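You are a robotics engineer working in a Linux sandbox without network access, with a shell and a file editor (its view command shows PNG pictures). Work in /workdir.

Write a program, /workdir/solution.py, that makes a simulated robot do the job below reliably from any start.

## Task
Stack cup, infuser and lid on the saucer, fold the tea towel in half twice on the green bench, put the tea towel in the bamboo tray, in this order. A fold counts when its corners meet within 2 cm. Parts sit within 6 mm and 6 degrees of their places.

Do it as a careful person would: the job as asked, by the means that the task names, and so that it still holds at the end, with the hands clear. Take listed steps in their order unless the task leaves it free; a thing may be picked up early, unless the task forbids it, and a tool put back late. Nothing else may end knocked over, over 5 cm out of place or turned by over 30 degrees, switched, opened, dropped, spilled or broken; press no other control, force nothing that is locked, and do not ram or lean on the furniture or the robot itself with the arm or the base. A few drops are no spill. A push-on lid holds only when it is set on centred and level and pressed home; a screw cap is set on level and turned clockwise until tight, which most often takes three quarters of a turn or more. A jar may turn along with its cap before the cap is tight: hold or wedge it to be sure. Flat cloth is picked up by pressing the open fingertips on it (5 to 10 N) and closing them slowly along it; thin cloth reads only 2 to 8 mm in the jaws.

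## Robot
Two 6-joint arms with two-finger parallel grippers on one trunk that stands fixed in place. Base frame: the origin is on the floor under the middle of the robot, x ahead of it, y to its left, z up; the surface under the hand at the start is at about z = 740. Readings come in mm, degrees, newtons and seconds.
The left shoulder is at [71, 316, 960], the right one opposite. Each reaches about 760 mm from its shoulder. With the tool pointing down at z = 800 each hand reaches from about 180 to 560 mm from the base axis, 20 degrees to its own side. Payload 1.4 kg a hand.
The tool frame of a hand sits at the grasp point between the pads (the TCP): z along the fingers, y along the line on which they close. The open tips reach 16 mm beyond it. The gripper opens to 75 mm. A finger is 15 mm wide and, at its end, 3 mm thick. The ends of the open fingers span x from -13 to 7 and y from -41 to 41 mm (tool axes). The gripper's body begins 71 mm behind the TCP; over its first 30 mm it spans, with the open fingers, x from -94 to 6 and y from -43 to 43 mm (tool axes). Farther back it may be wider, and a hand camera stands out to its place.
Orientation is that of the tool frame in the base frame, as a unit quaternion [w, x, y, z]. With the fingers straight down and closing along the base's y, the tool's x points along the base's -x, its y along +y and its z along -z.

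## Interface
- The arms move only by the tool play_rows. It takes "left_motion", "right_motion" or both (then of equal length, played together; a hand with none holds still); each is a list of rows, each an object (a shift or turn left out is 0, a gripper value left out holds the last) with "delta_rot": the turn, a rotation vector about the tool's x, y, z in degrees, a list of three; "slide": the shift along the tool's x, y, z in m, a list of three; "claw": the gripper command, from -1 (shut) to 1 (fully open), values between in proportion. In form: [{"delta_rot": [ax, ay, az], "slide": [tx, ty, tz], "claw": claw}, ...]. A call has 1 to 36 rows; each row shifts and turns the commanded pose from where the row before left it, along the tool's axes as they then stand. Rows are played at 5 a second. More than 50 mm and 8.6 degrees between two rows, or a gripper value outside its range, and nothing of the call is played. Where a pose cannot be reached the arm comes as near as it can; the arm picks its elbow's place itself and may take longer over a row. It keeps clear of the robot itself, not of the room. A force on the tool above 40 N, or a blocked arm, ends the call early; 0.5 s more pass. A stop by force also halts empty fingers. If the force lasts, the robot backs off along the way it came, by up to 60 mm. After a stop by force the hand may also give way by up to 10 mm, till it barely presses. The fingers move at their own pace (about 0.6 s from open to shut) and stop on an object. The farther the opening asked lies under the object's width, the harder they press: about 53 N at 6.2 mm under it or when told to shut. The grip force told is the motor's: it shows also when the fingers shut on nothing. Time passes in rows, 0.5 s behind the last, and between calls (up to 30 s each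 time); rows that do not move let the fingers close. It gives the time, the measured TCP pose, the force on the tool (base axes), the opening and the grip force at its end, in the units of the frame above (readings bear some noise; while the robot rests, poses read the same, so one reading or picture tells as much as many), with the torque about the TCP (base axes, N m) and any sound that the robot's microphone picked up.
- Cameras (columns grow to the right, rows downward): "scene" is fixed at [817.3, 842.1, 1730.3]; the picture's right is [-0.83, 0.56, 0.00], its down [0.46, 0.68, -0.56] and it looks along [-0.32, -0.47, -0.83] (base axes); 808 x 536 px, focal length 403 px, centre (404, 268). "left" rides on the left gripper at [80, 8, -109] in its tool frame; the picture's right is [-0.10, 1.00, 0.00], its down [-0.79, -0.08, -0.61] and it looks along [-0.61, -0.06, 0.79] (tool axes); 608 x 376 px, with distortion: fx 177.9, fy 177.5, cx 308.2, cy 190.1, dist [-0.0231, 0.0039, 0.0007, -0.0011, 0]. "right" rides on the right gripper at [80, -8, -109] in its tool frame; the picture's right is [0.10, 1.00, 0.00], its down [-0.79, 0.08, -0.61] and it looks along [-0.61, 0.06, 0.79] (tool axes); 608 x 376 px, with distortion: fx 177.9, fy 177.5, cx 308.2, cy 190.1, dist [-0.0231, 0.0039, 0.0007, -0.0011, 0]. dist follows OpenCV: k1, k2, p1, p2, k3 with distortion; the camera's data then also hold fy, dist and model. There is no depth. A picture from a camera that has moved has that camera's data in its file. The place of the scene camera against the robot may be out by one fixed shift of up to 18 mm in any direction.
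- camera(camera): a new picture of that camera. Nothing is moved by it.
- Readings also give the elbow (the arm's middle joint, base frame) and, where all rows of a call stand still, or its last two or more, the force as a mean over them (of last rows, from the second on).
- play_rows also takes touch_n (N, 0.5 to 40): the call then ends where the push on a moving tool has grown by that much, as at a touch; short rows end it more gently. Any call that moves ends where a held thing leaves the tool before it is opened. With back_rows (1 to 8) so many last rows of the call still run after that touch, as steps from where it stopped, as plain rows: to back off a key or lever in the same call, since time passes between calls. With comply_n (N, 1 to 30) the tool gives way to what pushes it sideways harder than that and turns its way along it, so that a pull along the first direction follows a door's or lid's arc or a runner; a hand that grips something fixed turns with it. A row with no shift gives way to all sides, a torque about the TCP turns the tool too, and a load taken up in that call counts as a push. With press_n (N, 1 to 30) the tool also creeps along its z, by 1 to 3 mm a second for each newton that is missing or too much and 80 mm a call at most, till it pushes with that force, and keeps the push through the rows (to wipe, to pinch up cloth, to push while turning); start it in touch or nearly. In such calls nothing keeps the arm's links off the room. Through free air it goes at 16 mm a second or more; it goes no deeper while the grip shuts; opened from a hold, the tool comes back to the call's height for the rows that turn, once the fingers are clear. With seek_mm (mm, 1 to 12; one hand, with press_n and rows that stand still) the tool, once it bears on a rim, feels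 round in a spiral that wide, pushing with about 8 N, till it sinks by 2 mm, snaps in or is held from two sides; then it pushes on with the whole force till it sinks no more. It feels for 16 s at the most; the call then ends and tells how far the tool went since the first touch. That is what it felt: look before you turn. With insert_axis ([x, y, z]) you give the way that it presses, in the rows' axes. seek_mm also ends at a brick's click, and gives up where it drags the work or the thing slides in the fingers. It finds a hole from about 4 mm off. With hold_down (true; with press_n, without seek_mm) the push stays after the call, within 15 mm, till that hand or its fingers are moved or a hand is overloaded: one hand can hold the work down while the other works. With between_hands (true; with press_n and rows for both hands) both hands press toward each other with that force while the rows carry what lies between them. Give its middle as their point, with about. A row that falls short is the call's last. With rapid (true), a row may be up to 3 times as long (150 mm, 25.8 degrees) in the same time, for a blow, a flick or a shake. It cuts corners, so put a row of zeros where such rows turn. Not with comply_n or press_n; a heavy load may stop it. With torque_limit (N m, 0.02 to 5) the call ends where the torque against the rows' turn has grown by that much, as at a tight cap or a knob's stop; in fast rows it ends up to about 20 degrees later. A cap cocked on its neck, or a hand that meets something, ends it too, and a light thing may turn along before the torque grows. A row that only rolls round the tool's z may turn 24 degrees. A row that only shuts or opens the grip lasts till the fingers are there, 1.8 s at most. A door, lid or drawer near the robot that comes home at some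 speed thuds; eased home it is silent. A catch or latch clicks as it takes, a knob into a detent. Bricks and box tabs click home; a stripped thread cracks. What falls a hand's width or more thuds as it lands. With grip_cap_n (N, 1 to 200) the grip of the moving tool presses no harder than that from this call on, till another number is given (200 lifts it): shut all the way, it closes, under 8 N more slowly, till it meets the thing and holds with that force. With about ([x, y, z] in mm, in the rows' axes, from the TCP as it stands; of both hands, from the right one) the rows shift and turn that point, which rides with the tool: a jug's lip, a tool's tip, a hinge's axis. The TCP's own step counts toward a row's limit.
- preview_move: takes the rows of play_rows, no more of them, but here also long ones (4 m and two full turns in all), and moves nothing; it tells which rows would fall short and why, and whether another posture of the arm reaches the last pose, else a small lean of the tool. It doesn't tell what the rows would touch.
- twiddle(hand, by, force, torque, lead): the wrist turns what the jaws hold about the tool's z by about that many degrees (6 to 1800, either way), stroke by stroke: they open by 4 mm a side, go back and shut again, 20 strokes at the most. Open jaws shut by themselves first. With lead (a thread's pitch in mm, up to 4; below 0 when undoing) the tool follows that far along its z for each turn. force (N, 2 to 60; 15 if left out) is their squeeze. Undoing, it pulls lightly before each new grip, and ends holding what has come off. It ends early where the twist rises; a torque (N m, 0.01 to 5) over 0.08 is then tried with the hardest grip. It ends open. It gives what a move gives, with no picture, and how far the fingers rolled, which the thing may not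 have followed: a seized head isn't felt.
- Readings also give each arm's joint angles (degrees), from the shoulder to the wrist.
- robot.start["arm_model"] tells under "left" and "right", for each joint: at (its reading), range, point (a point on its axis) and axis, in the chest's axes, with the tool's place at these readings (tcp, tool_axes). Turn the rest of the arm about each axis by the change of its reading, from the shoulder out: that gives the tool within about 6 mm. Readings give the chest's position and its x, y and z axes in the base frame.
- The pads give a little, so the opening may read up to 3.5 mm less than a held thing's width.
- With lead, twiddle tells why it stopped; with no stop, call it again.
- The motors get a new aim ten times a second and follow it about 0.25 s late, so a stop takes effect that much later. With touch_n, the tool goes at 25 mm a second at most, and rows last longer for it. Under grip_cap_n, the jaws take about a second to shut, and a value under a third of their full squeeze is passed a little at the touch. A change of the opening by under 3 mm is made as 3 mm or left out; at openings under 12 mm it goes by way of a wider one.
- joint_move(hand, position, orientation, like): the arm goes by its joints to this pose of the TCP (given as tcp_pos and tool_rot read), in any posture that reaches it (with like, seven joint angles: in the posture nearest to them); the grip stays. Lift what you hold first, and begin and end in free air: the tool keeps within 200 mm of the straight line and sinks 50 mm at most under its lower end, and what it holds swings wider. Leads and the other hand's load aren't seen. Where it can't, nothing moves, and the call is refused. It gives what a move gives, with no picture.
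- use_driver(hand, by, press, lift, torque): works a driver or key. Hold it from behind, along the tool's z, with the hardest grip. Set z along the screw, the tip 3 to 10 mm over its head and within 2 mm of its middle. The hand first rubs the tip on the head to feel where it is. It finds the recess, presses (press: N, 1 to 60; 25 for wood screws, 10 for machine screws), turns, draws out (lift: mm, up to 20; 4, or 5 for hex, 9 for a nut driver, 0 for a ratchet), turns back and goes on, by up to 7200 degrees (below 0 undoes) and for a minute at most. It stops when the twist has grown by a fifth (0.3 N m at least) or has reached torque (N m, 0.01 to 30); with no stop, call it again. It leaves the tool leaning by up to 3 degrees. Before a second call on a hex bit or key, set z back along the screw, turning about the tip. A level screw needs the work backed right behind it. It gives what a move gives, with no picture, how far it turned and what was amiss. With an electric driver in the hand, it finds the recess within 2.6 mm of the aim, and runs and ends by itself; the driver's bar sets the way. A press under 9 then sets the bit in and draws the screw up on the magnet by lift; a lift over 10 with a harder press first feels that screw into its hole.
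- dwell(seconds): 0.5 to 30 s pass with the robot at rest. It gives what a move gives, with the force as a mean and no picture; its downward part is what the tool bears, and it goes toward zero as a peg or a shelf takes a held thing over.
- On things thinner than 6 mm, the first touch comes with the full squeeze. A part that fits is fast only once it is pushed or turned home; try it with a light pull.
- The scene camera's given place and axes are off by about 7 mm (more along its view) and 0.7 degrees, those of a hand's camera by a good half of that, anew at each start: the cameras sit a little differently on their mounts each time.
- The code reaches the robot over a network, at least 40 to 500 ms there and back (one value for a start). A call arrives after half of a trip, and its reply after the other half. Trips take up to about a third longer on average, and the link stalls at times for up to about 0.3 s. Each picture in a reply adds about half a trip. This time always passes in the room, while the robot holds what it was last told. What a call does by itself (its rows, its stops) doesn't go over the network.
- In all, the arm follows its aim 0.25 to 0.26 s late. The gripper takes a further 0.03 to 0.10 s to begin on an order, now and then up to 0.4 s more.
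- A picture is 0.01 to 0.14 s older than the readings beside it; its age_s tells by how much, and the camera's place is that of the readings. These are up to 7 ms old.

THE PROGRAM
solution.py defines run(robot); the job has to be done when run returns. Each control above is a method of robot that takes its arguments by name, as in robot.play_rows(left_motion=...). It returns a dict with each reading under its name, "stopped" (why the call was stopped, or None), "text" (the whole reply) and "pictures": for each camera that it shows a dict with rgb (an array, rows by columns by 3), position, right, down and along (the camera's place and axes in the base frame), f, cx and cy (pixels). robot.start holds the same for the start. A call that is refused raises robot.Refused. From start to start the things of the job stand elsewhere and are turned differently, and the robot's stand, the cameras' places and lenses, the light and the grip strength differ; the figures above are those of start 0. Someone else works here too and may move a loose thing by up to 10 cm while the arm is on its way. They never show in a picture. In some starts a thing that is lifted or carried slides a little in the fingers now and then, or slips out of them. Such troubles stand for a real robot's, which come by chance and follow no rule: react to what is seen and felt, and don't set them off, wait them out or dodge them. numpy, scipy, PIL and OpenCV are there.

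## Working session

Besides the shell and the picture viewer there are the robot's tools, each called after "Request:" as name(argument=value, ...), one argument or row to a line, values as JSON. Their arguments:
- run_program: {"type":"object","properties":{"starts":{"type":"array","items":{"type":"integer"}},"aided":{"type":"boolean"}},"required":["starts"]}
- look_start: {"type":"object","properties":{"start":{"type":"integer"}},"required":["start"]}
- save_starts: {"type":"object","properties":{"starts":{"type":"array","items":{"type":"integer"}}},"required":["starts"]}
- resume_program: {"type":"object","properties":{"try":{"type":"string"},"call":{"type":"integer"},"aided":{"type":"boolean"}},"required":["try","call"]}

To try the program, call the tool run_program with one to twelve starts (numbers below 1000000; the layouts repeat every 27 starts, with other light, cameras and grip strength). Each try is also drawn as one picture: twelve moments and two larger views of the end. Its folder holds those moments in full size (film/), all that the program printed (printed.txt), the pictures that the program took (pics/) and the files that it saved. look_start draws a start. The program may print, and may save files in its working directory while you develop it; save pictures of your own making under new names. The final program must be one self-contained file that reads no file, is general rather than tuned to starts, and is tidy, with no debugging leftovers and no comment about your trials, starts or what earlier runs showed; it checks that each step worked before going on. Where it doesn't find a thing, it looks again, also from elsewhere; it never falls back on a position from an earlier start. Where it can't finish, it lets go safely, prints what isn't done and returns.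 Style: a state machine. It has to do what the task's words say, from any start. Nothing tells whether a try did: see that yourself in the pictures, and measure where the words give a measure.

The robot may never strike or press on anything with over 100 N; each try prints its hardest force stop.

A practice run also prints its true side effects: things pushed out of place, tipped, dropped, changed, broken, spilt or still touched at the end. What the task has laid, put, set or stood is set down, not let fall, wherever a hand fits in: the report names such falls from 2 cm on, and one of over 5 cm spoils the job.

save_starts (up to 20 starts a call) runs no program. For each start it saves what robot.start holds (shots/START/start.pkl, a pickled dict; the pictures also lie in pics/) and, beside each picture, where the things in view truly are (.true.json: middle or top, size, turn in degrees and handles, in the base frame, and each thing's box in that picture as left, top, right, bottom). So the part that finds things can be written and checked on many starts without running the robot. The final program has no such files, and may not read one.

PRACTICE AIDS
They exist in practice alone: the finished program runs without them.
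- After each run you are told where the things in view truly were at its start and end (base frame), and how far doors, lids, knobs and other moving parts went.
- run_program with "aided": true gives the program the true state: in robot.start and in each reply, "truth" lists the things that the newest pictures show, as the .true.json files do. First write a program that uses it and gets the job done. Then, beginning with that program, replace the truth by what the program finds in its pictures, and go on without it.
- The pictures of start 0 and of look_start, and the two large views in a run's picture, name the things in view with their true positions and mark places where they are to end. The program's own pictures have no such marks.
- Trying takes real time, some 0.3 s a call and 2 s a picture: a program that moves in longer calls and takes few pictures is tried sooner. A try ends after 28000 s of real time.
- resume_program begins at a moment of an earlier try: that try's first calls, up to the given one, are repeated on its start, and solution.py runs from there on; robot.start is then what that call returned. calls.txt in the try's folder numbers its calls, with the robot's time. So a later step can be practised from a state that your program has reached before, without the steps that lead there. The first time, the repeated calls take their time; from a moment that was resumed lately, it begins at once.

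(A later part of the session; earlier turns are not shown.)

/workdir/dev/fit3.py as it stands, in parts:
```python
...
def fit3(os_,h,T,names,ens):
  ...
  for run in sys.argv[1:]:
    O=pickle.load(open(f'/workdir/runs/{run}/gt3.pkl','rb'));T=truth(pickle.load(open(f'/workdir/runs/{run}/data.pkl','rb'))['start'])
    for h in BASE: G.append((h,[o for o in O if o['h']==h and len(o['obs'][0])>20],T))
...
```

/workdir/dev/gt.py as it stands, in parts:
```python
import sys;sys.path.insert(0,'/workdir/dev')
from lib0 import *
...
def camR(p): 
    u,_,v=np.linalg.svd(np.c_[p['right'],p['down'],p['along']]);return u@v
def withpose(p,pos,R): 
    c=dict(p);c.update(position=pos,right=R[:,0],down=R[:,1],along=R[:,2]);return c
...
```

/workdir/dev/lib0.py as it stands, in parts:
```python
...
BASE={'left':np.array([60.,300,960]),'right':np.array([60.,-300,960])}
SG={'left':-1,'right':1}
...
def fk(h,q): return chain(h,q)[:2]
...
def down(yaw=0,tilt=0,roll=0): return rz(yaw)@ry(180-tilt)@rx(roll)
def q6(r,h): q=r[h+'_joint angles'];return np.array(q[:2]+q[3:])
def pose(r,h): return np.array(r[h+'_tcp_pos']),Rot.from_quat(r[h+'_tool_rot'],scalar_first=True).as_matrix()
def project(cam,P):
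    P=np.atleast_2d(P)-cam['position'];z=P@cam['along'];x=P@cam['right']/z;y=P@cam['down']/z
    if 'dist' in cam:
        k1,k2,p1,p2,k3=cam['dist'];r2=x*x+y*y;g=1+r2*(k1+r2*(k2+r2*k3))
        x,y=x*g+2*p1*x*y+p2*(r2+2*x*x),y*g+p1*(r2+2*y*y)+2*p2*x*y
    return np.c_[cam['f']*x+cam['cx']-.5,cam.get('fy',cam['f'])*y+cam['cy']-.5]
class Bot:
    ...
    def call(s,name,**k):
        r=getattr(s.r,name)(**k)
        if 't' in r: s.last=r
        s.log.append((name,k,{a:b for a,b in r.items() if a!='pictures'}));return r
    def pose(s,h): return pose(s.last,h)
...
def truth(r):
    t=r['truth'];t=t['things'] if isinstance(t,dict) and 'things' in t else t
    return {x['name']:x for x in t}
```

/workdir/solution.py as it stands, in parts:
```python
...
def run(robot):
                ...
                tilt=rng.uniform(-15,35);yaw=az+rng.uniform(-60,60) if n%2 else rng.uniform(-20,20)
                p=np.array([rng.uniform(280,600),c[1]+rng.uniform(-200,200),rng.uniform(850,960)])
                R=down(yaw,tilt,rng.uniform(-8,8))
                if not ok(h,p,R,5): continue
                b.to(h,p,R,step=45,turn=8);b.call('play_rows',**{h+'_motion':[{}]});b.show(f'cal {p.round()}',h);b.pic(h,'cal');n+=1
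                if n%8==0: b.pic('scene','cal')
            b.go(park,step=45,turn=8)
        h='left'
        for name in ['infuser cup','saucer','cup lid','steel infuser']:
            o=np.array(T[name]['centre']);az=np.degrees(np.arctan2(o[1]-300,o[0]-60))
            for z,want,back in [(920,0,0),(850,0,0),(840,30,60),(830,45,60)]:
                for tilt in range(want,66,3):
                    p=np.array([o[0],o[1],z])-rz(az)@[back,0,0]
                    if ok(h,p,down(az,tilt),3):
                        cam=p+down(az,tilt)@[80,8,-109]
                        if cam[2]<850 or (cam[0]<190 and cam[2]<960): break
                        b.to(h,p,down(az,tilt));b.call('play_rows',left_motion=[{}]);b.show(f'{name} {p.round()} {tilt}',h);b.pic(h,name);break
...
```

```bash
cd /workdir/dev; cat > /tmp/prof.py <<'E'
import sys;sys.path.insert(0,'/workdir/dev')
from fit3 import *
ims=[]
for name,half in [('steel infuser',50),('cup lid',40),('infuser cup',60),('saucer',70)]:
    L=[]
    for run in ['004_start2','004_start24']:
        O=pickle.load(open(f'/workdir/runs/{run}/gt3.pkl','rb'));T=truth(pickle.load(open(f'/workdir/runs/{run}/data.pkl','rb'))['start'])
        c=np.array(T[name]['centre'])
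        for o in O:
            cam=o['cam'];d=c-cam['position'];uv=project(cam,c)[0]
            if d@cam['along']>60 and 40<uv[0]<570 and 40<uv[1]<(170 if 170<uv[0]<470 else 340): L.append((np.degrees(np.arctan2(-d[2],np.hypot(*d[:2]))),np.linalg.norm(d),cam,c))
    L.sort(key=lambda l:l[1]*(1+l[0]/25));row=[]
    for el,dist,cam,c in L[:4]:
        d=c-cam['position'];d[2]=0;d/=np.linalg.norm(d);r=np.cross(d,[0,0,1]);n=440;s=np.linspace(-half,half,n)
        P=c+s[None,:,None]*r-s[:,None,None]*np.array([0,0,1.]);uv=project(cam,P.reshape(-1,3)).reshape(n,n,2).astype(np.float32)
        im=cv2.remap(cam['rgb'],uv[...,0],uv[...,1],cv2.INTER_CUBIC);im=np.clip(im*1.5,0,255).astype(np.uint8)
        for z in range(740,830,10):
            y=int((c[2]+half-z)/(2*half)*n);cv2.line(im,(0,y),(14,y),(255,255,0),1);cv2.putText(im,str(z-740),(16,y+4),0,.35,(255,255,0))
        for x in range(-60,61,10):
            u=int((x+half)/(2*half)*n);cv2.line(im,(u,n-12),(u,n),(255,255,0),1);cv2.putText(im,str(x),(u-8,n-16),0,.35,(255,255,0))
        cv2.putText(im,f'el {el:.0f} d {dist:.0f}',(300,14),0,.45,(255,255,255));row.append(im)
    ims.append(np.hstack(row))
cv2.imwrite('/tmp/a.png',np.vstack(ims)[...,::-1])
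E
python3 /tmp/prof.py
```

```text
(no output)
```

View /tmp/a.png

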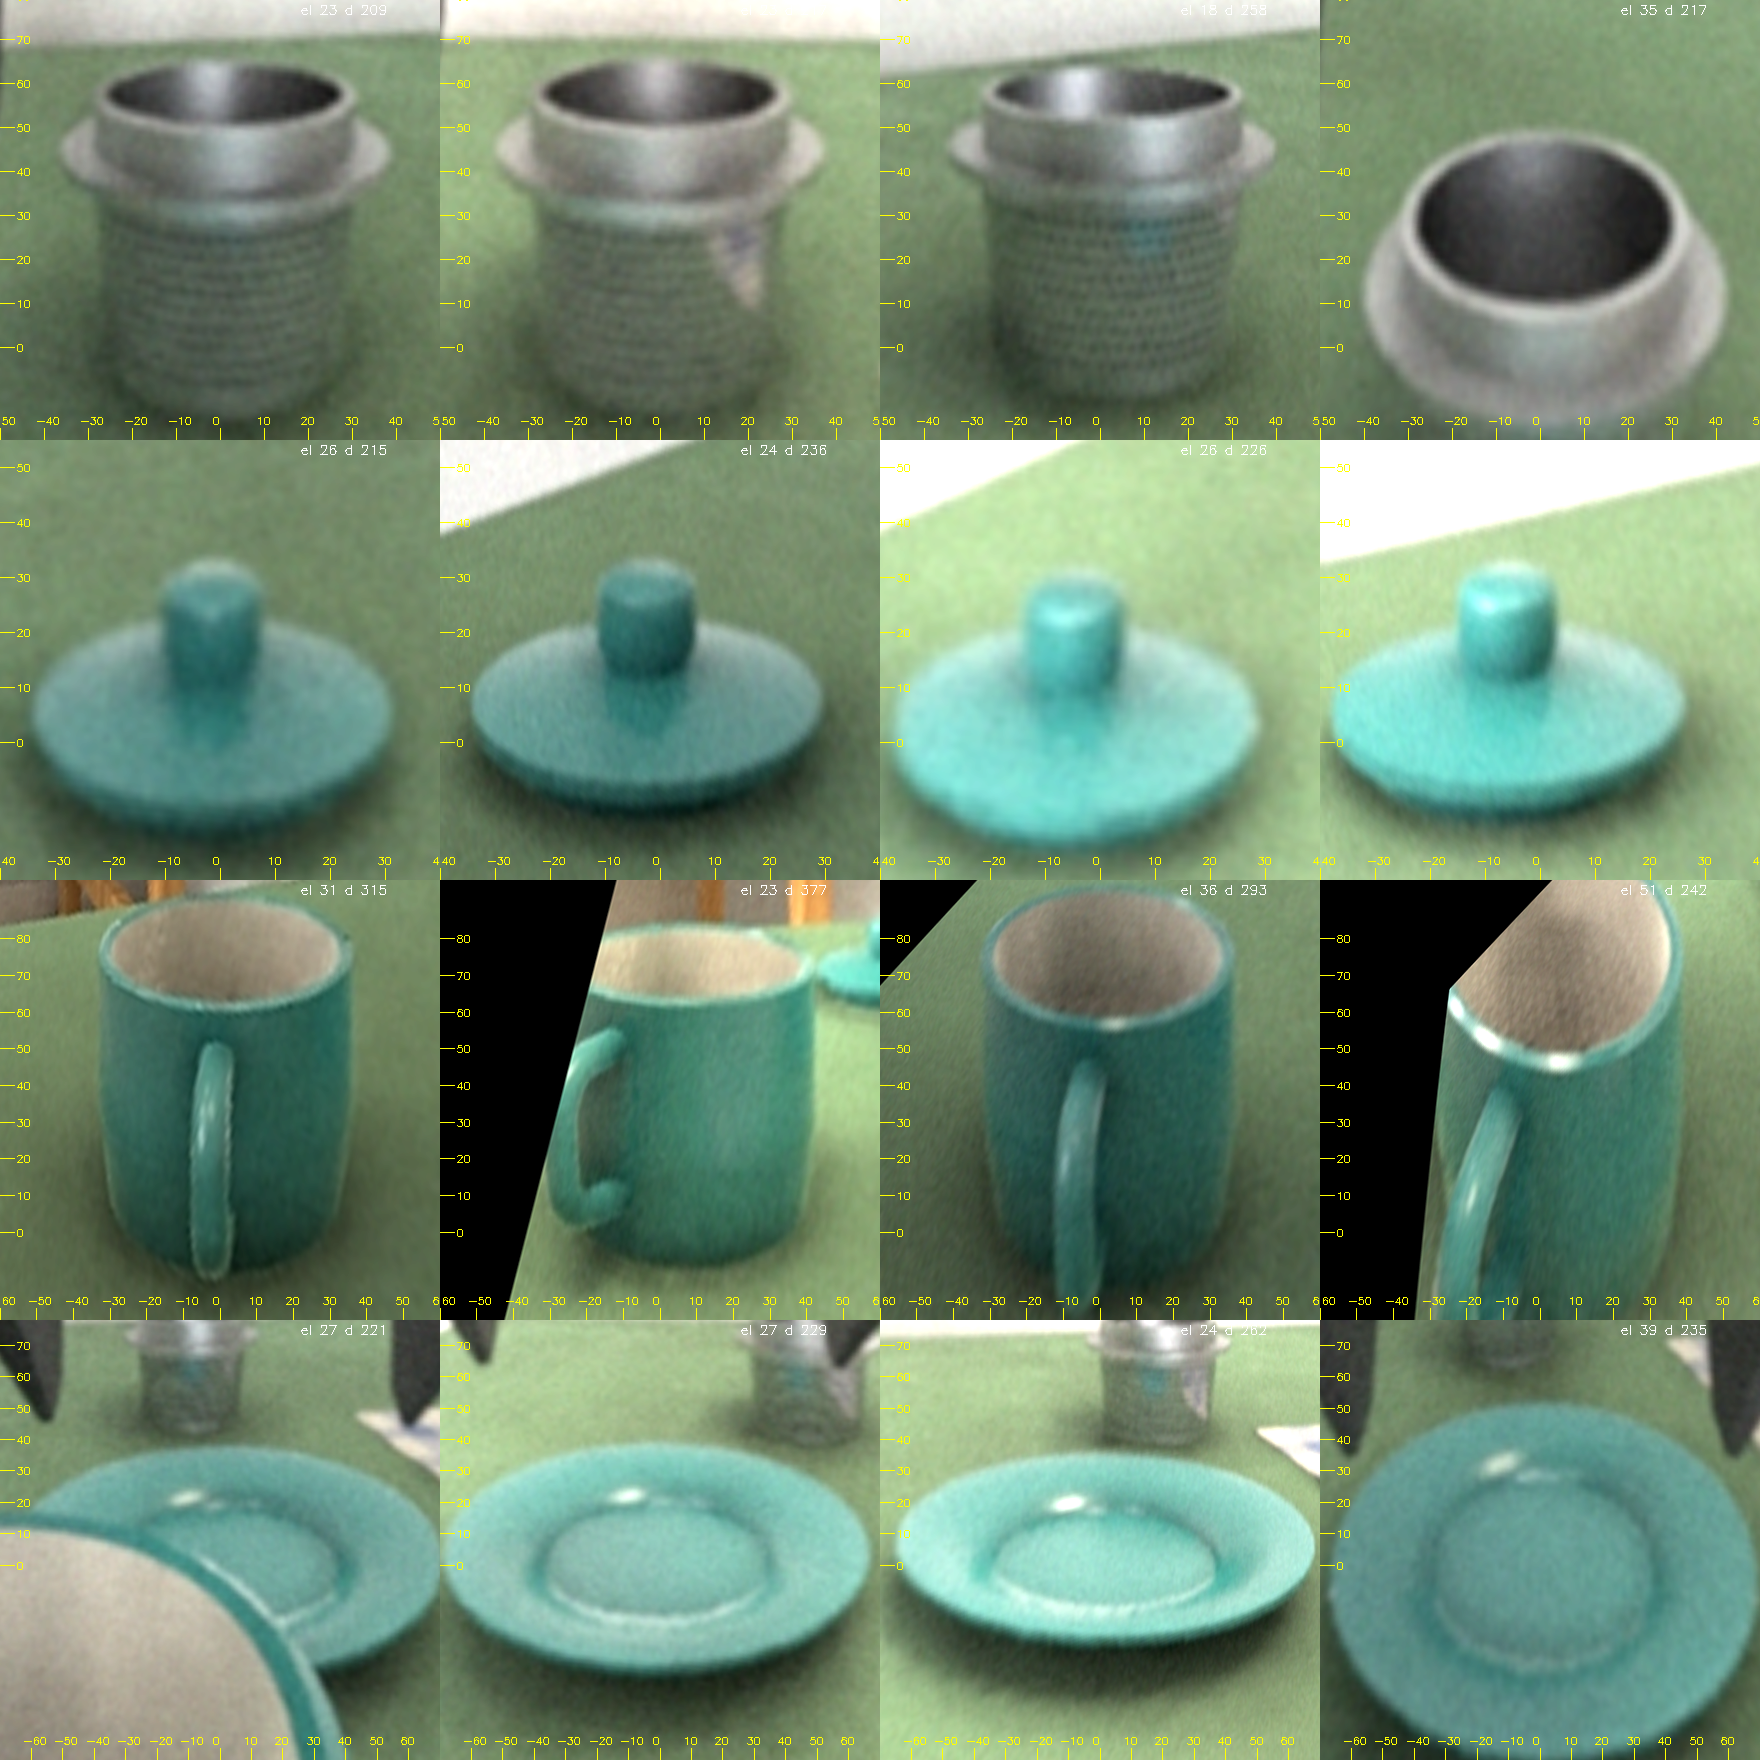

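```bash
cd /workdir
cat > /tmp/v.py <<'E'
import sys;sys.path.insert(0,'/workdir/dev')
from lib0 import *
ims=[]
for s in [3,26,7,18]:
    d=pickle.load(open(f'/workdir/shots/{s}/start.pkl','rb'));p=d['pictures']['scene'];im=np.clip(255*(p['rgb']/255.)**.6,0,255).astype(np.uint8).copy()
    def line(P,col):
        uv=project(p,np.array(P,float))
        cv2.polylines(im,[(uv*16).astype(np.int32)],True,col,1,cv2.LINE_AA,4)
    for z in [893,843]: line([[-130,-400,z],[120,-400,z],[120,400,z],[-130,400,z]],(255,0,0))
    for h in BASE:
        t,R=pose(d,h);line([t+R@v for v in[[6,-43,-71],[6,43,-71],[-94,43,-71],[-94,-43,-71]]],(0,255,255));line([t+R@[0,0,16],t+R@[80,0,-109],t+R@[-44,0,-166]],(255,255,0))
    ims.append(im)
cv2.imwrite('/tmp/a.png',np.vstack([np.hstack(ims[:2]),np.hstack(ims[2:])])[...,::-1])
E
python3 /tmp/v.py
```

```text
(no output)
```

View /tmp/a.png

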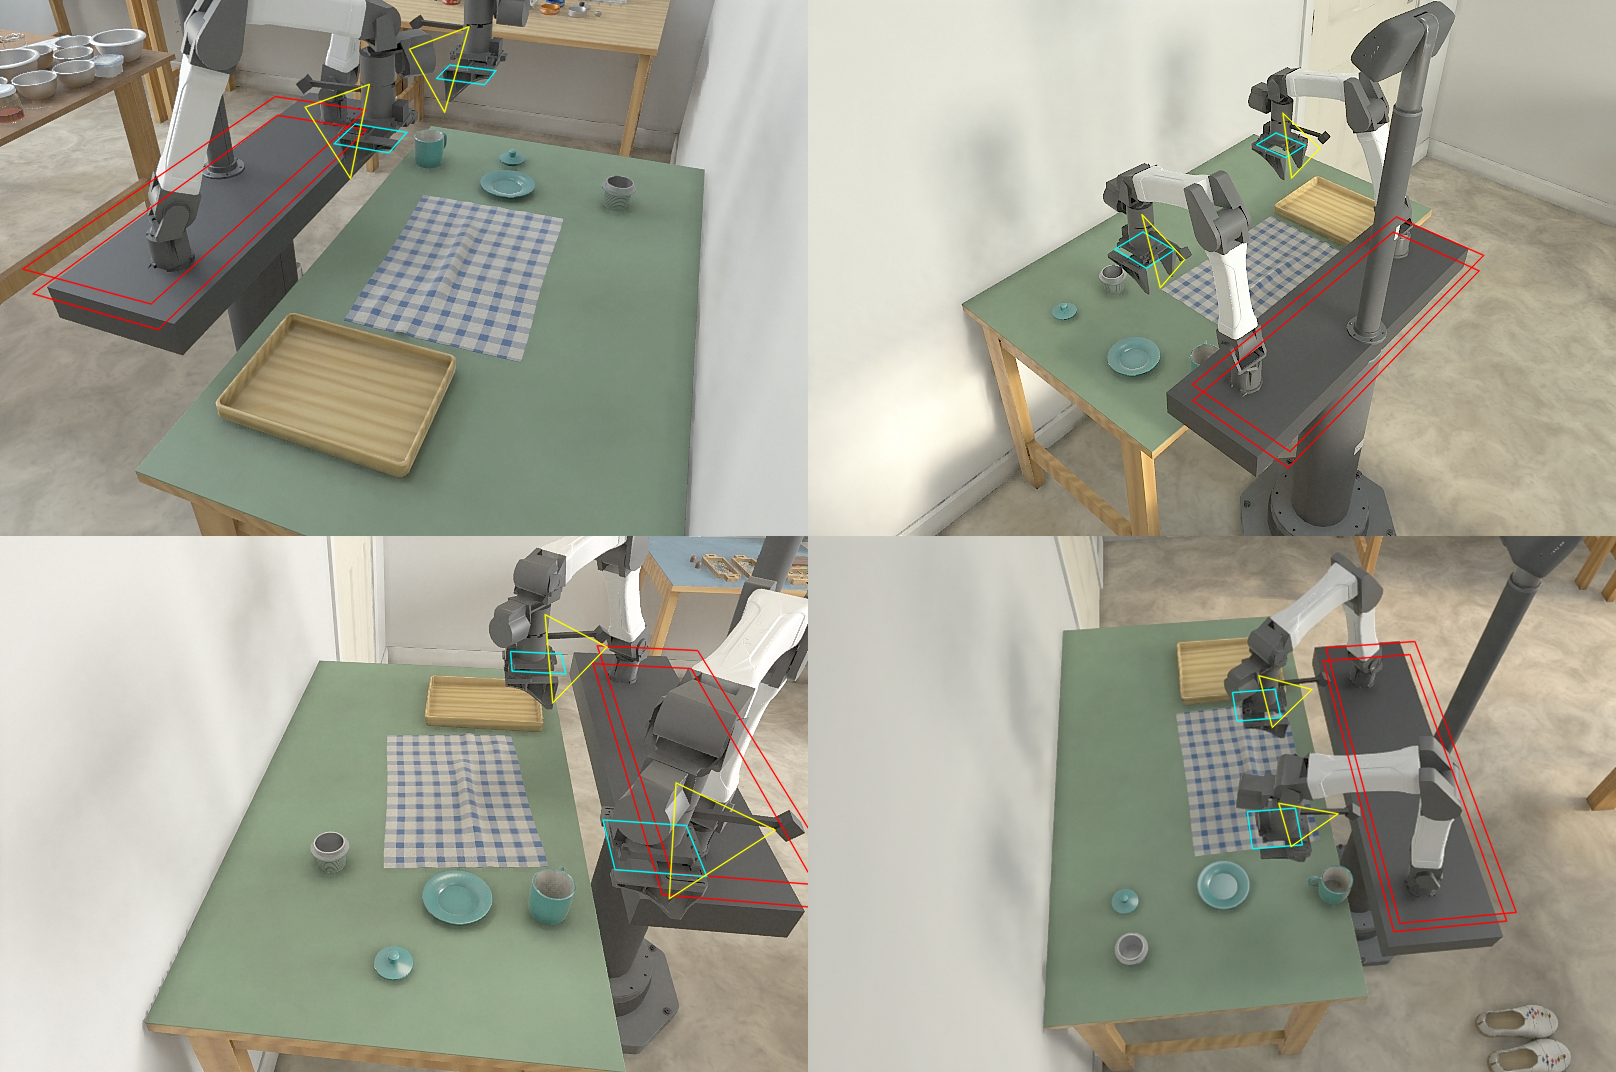

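```bash
cd /workdir; cat > /tmp/v.py <<'E'
import sys;sys.path.insert(0,'/workdir/dev')
from lib0 import *
def ray(s,u,v):
    p=pickle.load(open(f'/workdir/shots/{s}/start.pkl','rb'))['pictures']['scene'];return p['position'],p['along']+p['right']*(u-404)/p['f']+p['down']*(v-268)/p['f']
for s,u,v in [(3,183,324),(3,48,289),(26,359,394),(26,449,457),(26,660,257),(18,572,417),(18,694,400),(18,506,112)]:
    o,d=ray(s,u,v);print(s,(o+d*(893-o[2])/d[2]).round())
o,d=ray(3,184,354);print((o+d*(-450-o[1])/d[1]).round())
o,d=ray(26,360,415);print((o+d*(450-o[1])/d[1]).round())
D=pickle.load(open('runs/004_start24/data.pkl','rb'))
L=[p for p in D['pics'] if p['cam']=='scene'];d=pickle.load(open(f'/workdir/shots/7/start.pkl','rb'))
g=lambda a:np.clip(255*(a/255.)**.55,0,255).astype(np.uint8)
a=cv2.resize(g(d['pictures']['scene']['rgb'][20:200,470:650]),(600,600),interpolation=cv2.INTER_CUBIC)
d=pickle.load(open(f'/workdir/shots/3/start.pkl','rb'))
b=cv2.resize(g(d['pictures']['scene']['rgb'][0:200,290:490]),(600,600),interpolation=cv2.INTER_CUBIC)
d=pickle.load(open(f'/workdir/shots/23/start.pkl','rb'))
c=cv2.resize(g(d['pictures']['scene']['rgb'][0:250,250:500]),(600,600),interpolation=cv2.INTER_CUBIC)
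cv2.imwrite('/tmp/a.png',np.hstack([a,b,c])[...,::-1])
for h in BASE:
    X=[]
    for p in D['pics']:
        if p['cam']==h:
            t,R=pose(p['state'],h);X.append(np.r_[R.T@(p['position']-t),t-fk(h,q6(p['state'],h))[0]])
    print(np.mean(X,0).round(2),np.std(X,0).round(2))
E
python3 /tmp/v.py
```

```text
3 [ 192. -421.  893.]
3 [ -52. -426.  893.]
26 [141. 453. 893.]
26 [-91. 451. 893.]
26 [-104. -368.  893.]
18 [176. 458. 893.]
18 [-83. 447. 893.]
18 [ 153. -403.  893.]
[ 209. -450.  865.]
[145. 450. 822.]
[ 8.1200e+01  7.7600e+00 -1.0964e+02  9.0000e-02  4.0000e-02  0.0000e+00] [0.42 0.66 0.41 0.25 0.22 0.26]
[ 7.9890e+01 -7.6900e+00 -1.1004e+02  5.0000e-02 -3.0000e-02 -5.0000e-02] [0.28 0.17 0.18 0.16 0.22 0.3 ]
```

View /tmp/a.png

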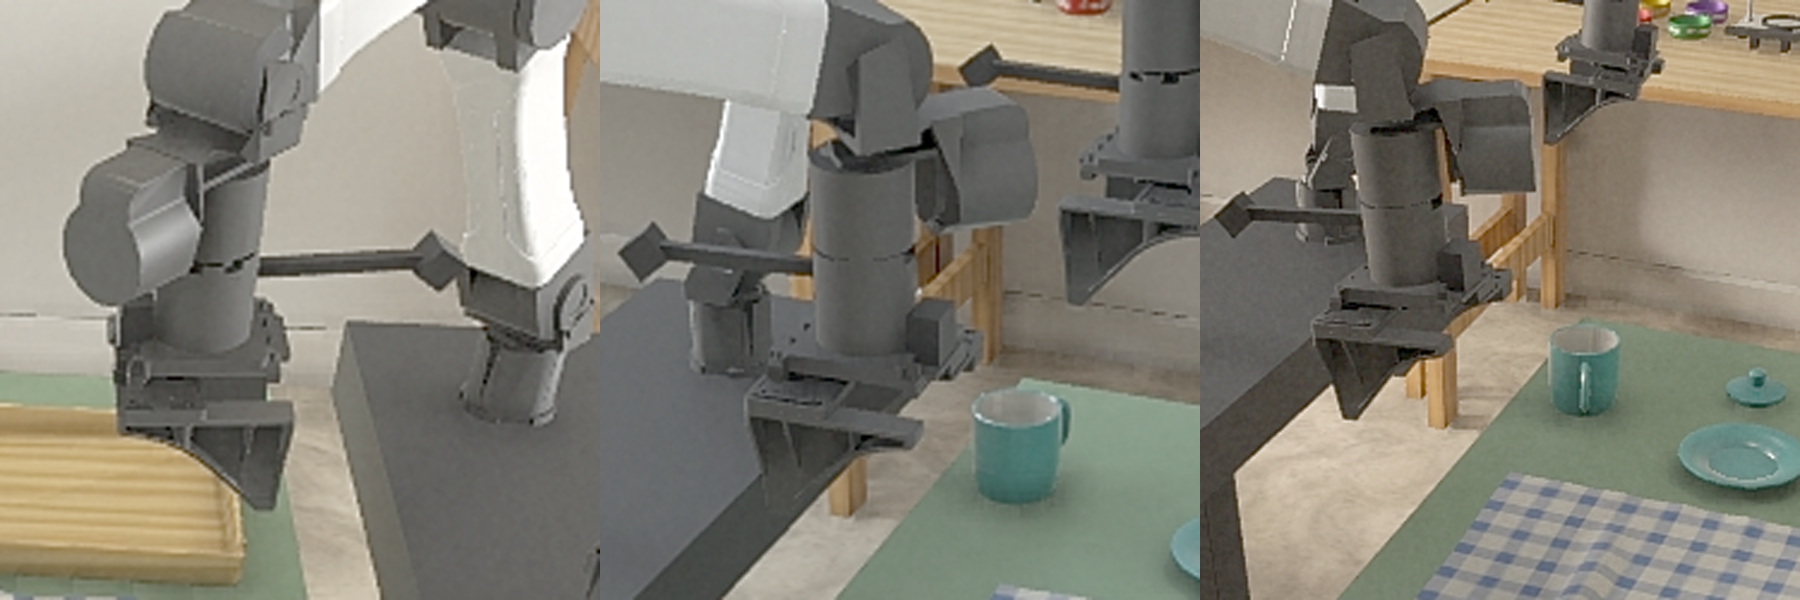

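```bash
cd /workdir; cat > /tmp/v.py <<'E'
import sys;sys.path.insert(0,'/workdir/dev')
from lib0 import *
ims=[]
for run in ['004_start2','004_start24']:
  D=pickle.load(open(f'runs/{run}/data.pkl','rb'));row=[]
  for h in BASE:
    L=[p for p in D['pics'] if p['cam']==h];im=np.percentile([p['rgb'] for p in L],60,axis=0)
    k=5;x0,y0=215,150;im=cv2.resize(np.clip(255*(im/255.)**.6,0,255).astype(np.uint8)[y0:y0+90,x0:x0+180],None,fx=k,fy=k,interpolation=cv2.INTER_CUBIC)
    p=L[0];t,R=pose(p['state'],h)
    for s in(-1,1):
        for v in [[7,37.5,16],[0,37.5,16],[-13,37.5,16],[7,41,16],[7,37.5,0],[7,37.5,-20],[7,37.5,-40]]:
            uv=project(p,t+R@(np.array(v)*[1,s,1]))[0];cv2.circle(im,(int((uv[0]-x0+.5)*k),int((uv[1]-y0+.5)*k)),2,(255,0,0),-1)
    row.append(im)
  ims.append(np.hstack(row))
cv2.imwrite('/tmp/a.png',np.vstack(ims)[...,::-1])
E
python3 /tmp/v.py
```

```text
(no output)
```

View /tmp/a.png

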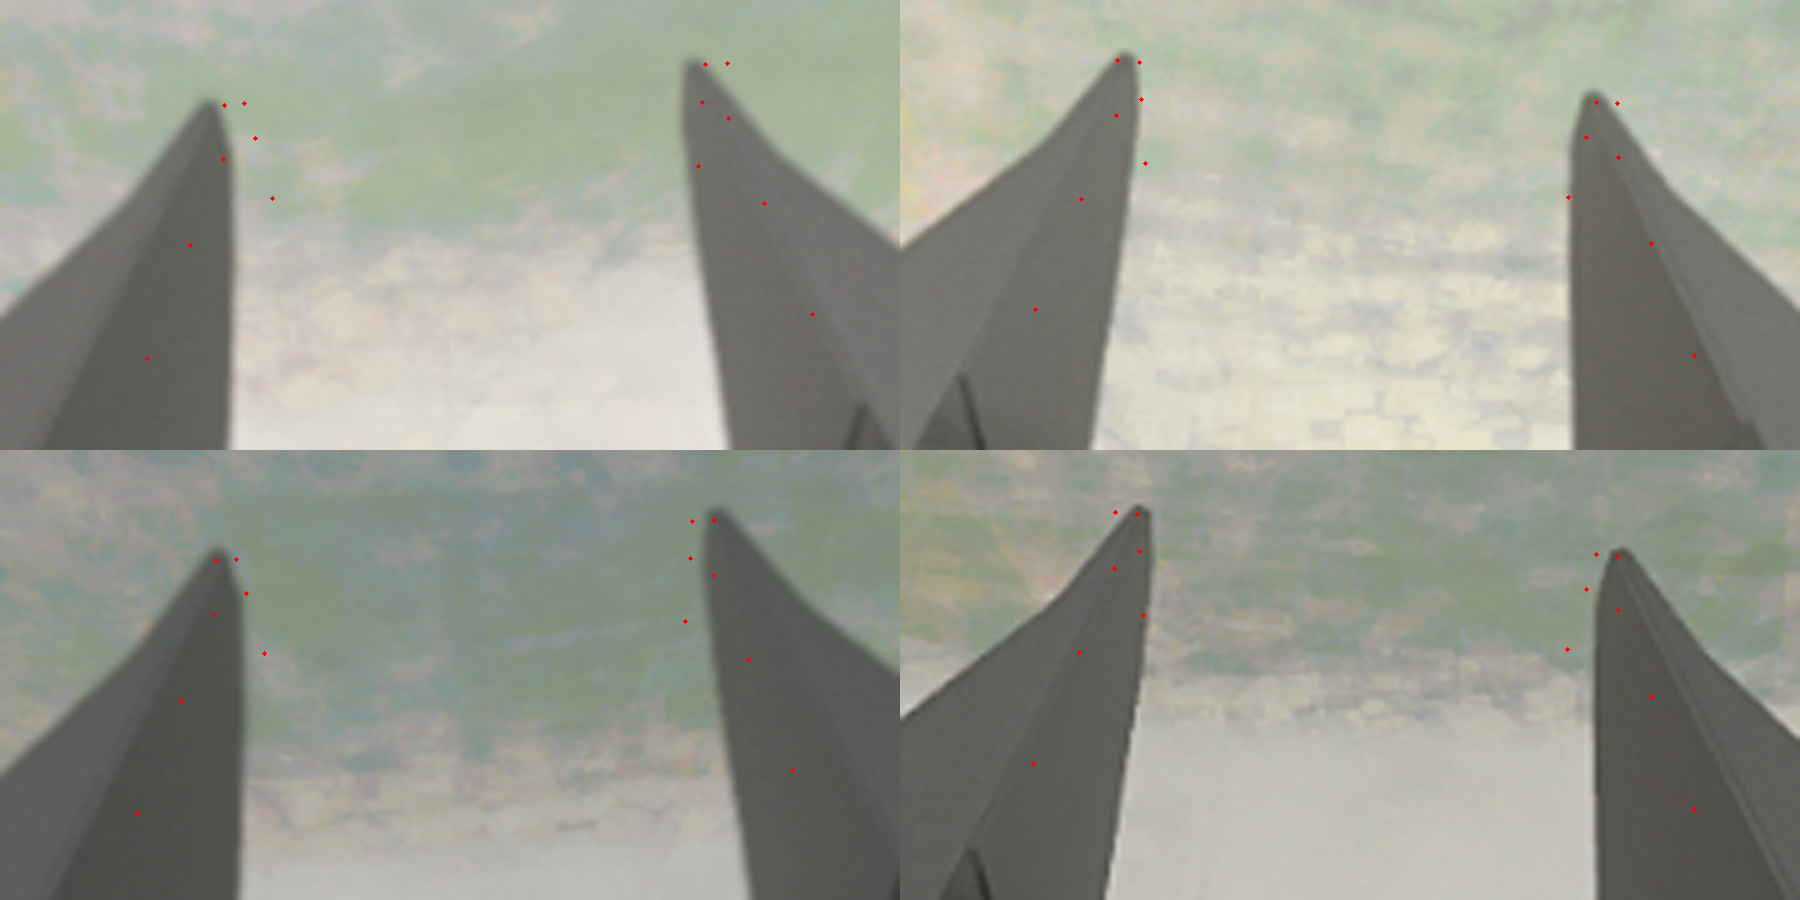

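```bash
cd /workdir; cat > /tmp/v.py <<'E'
import sys;sys.path.insert(0,'/workdir/dev')
from gt import *
np.set_printoptions(precision=2,suppress=True,linewidth=200)
D=pickle.load(open('runs/004_start24/data.pkl','rb'))
M={}
for h in BASE:
    X=[];Rs=[]
    for p in D['pics']:
        if p['cam']==h:
            t,R=pose(p['state'],h);X.append(p['position']-t-R@[80,-8*SG[h],-109.7]);Rs.append(R.T@camR(p))
    M[h]=Rot.from_matrix(Rs).mean();print(np.mean(X,0),np.std(X,0),M[h].as_matrix().round(4).tolist(),M[h].as_euler('ZXZ',degrees=True))
    X=[]
    for s in range(40):
        d=pickle.load(open(f'/workdir/shots/{s}/start.pkl','rb'));t,R=pose(d,h);X.append(R.T@(d['pictures'][h]['position']-t))
    print(np.mean(X,0),np.std(X,0))
# mean outline
from scipy.optimize import fsolve
for h in BASE:
    rows={}
    for s in range(40):
        d=pickle.load(open(f'/workdir/shots/{s}/start.pkl','rb'));rows[s]=d['pictures'][h]['rgb'].astype(float).mean(-1)
    A=np.array(list(rows.values()));dark=np.array([a<1.45*np.median(a[215:235,225:245]) for a in A]).mean(0)
    R=M[h].as_matrix();cam=withpose(d['pictures'][h],np.array([80,-8*SG[h],-109.7]),R)
    for sg in(-1,1):
        o=[]
        for z in [14,10,5,0,-5,-10,-15,-20,-25,-30,-40,-50]:
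            y=np.arange(39,90,.1);uv=project(cam,np.c_[0*y+7,sg*y,0*y+z]);v=map_coordinates(dark,[uv[:,1],uv[:,0]],order=1);o.append(y[np.argmax(v<.5)])
        print(h,sg,'outer y',np.array(o));o=[]
        for z in [14,10,5,0,-5,-10,-15,-20,-25,-30,-40,-50]:
            x=np.arange(4,-70,-.1);uv=project(cam,np.c_[x,0*x+sg*37.5,0*x+z]);v=map_coordinates(dark,[uv[:,1],uv[:,0]],order=1);o.append(x[np.argmax(v<.5)])
        print(h,sg,'inner x',np.array(o))
E
python3 /tmp/v.py
cat > /tmp/c.py <<'E'
import sys,json;sys.path.insert(0,'/workdir/dev')
from gt import *
np.set_printoptions(precision=2,suppress=True,linewidth=200)
S={}
for s in range(40):
    d=pickle.load(open(f'/workdir/shots/{s}/start.pkl','rb'));p=d['pictures']['scene'];T={x['name']:x for x in json.load(open(f'/workdir/shots/{s}/pics/000_scene.true.json'))['things']}
    L=np.log(cv2.GaussianBlur(p['rgb'],(0,0),.7)+4.)
    def col(P):
        uv=project(p,P);return np.array([map_coordinates(L[...,k],[uv[:,1],uv[:,0]],order=1) for k in range(3)]).T
    r=np.random.default_rng(0).uniform(-1,1,(400,3))*[1,1,0];b=np.array(T['green bench']['top'])
    ch=lambda c:np.c_[c.mean(1),c[:,1]-c[:,0],c[:,1]-c[:,2]]
    B=ch(col(b+[220,0,0]+r*[100,550,0]));b0=np.median(B,0)
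    S.setdefault('b0',[]).append(b0[None]);S.setdefault('bench',[]).append(B-b0)
    for n,P in [('saucer',T['saucer']['centre']+r*35),('lid',T['cup lid']['centre']+r*14),('inf',T['steel infuser']['centre']+r*18+[0,0,20]),('towel',T['tea towel']['centre']+r*100),('tray',T['linen tray']['top']+r*80),('wall',b+[360,0,150]+r*[0,300,0]),('floor',b+[0,700,0]+r*[200,50,0])]:
        S.setdefault(n,[]).append(ch(col(P))-b0)
for n,v in S.items(): print(n,*np.percentile(np.vstack(v),[2,15,50,85,98],axis=0).T)
E
python3 /tmp/c.py
```

```text
[-1.39  0.15 -0.4 ] [0.27 0.22 0.24] [[-0.0969, -0.7866, -0.6098], [0.9953, -0.0759, -0.0601], [0.001, -0.6127, 0.7903]] [-84.37  37.79 179.91]
[  80.15    7.93 -109.24] [0.94 0.87 0.32]
[-0.03  0.32  0.4 ] [0.21 0.15 0.19] [[0.0983, -0.787, -0.6091], [0.9952, 0.0786, 0.059], [0.0015, -0.612, 0.7909]] [-95.53  37.73 179.86]
[  80.     -7.82 -109.83] [0.38 0.22 0.43]
left -1 outer y [39.  40.3 41.  42.5 42.3 44.1 43.7 45.4 47.3 48.1 52.2 58.9]
left -1 inner x [-12.2 -17.5 -21.9 -24.9 -26.7 -30.4 -33.6 -37.2 -40.2 -44.7 -49.7   4. ]
left 1 outer y [39.  46.1 45.9 46.8 48.1 47.7 47.6 47.9 49.9 52.1 56.  58.8]
left 1 inner x [-15.8 -18.6 -21.7 -23.8 -25.6 -30.2 -31.7 -35.6 -38.2 -40.5   4.    4. ]
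right -1 outer y [39.  39.  39.  39.9 40.2 40.9 41.9 42.1 42.5 43.  43.5 43.5]
right -1 inner x [  4.    4.   -9.1 -12.4 -17.4 -21.3 -24.6 -27.8 -30.6 -33.5 -43.2   4. ]
right 1 outer y [39.  39.  39.  39.7 39.5 41.1 42.  42.3 43.8 45.5 46.2 46.8]
right 1 inner x [  4.    4.  -17.3 -19.7 -22.6 -27.6 -29.8 -33.2 -37.9 -40.5 -47.6   4. ]
b0 [4.35 4.41 4.52 4.61 4.76] [0.09 0.13 0.17 0.2  0.22] [0.21 0.27 0.3  0.33 0.37]
bench [-1.   -0.05  0.    0.05  0.16] [-0.19 -0.02  0.    0.01  0.03] [-0.24 -0.02  0.    0.01  0.04]
saucer [-0.93 -0.19 -0.03  0.2   0.68] [-0.15  0.05  0.23  0.35  0.47] [-0.26 -0.24 -0.22 -0.19 -0.01]
lid [-0.81 -0.33 -0.09  0.05  0.25] [-0.01  0.08  0.29  0.4   0.63] [-0.24 -0.23 -0.21 -0.11 -0.  ]
inf [-0.9  -0.65 -0.28  0.1   0.41] [-0.21 -0.2  -0.17 -0.12  0.01] [-0.27 -0.25 -0.22 -0.14 -0.  ]
towel [-0.7  -0.07  0.23  0.41  0.63] [-0.22 -0.21 -0.18 -0.11  0.05] [-0.58 -0.39 -0.26 -0.19 -0.14]
tray [-0.91  0.07  0.24  0.36  0.47] [-0.43 -0.41 -0.38 -0.35 -0.19] [-0.23  0.19  0.25  0.3   0.37]
wall [0.42 0.54 0.66 0.75 0.84] [-0.21 -0.2  -0.19 -0.17 -0.13] [-0.26 -0.24 -0.23 -0.21 -0.13]
floor [-4.63 -0.55 -0.03  0.26  0.89] [-0.53 -0.35 -0.27 -0.19 -0.13] [-0.3  -0.22 -0.1  -0.02  0.35]
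```

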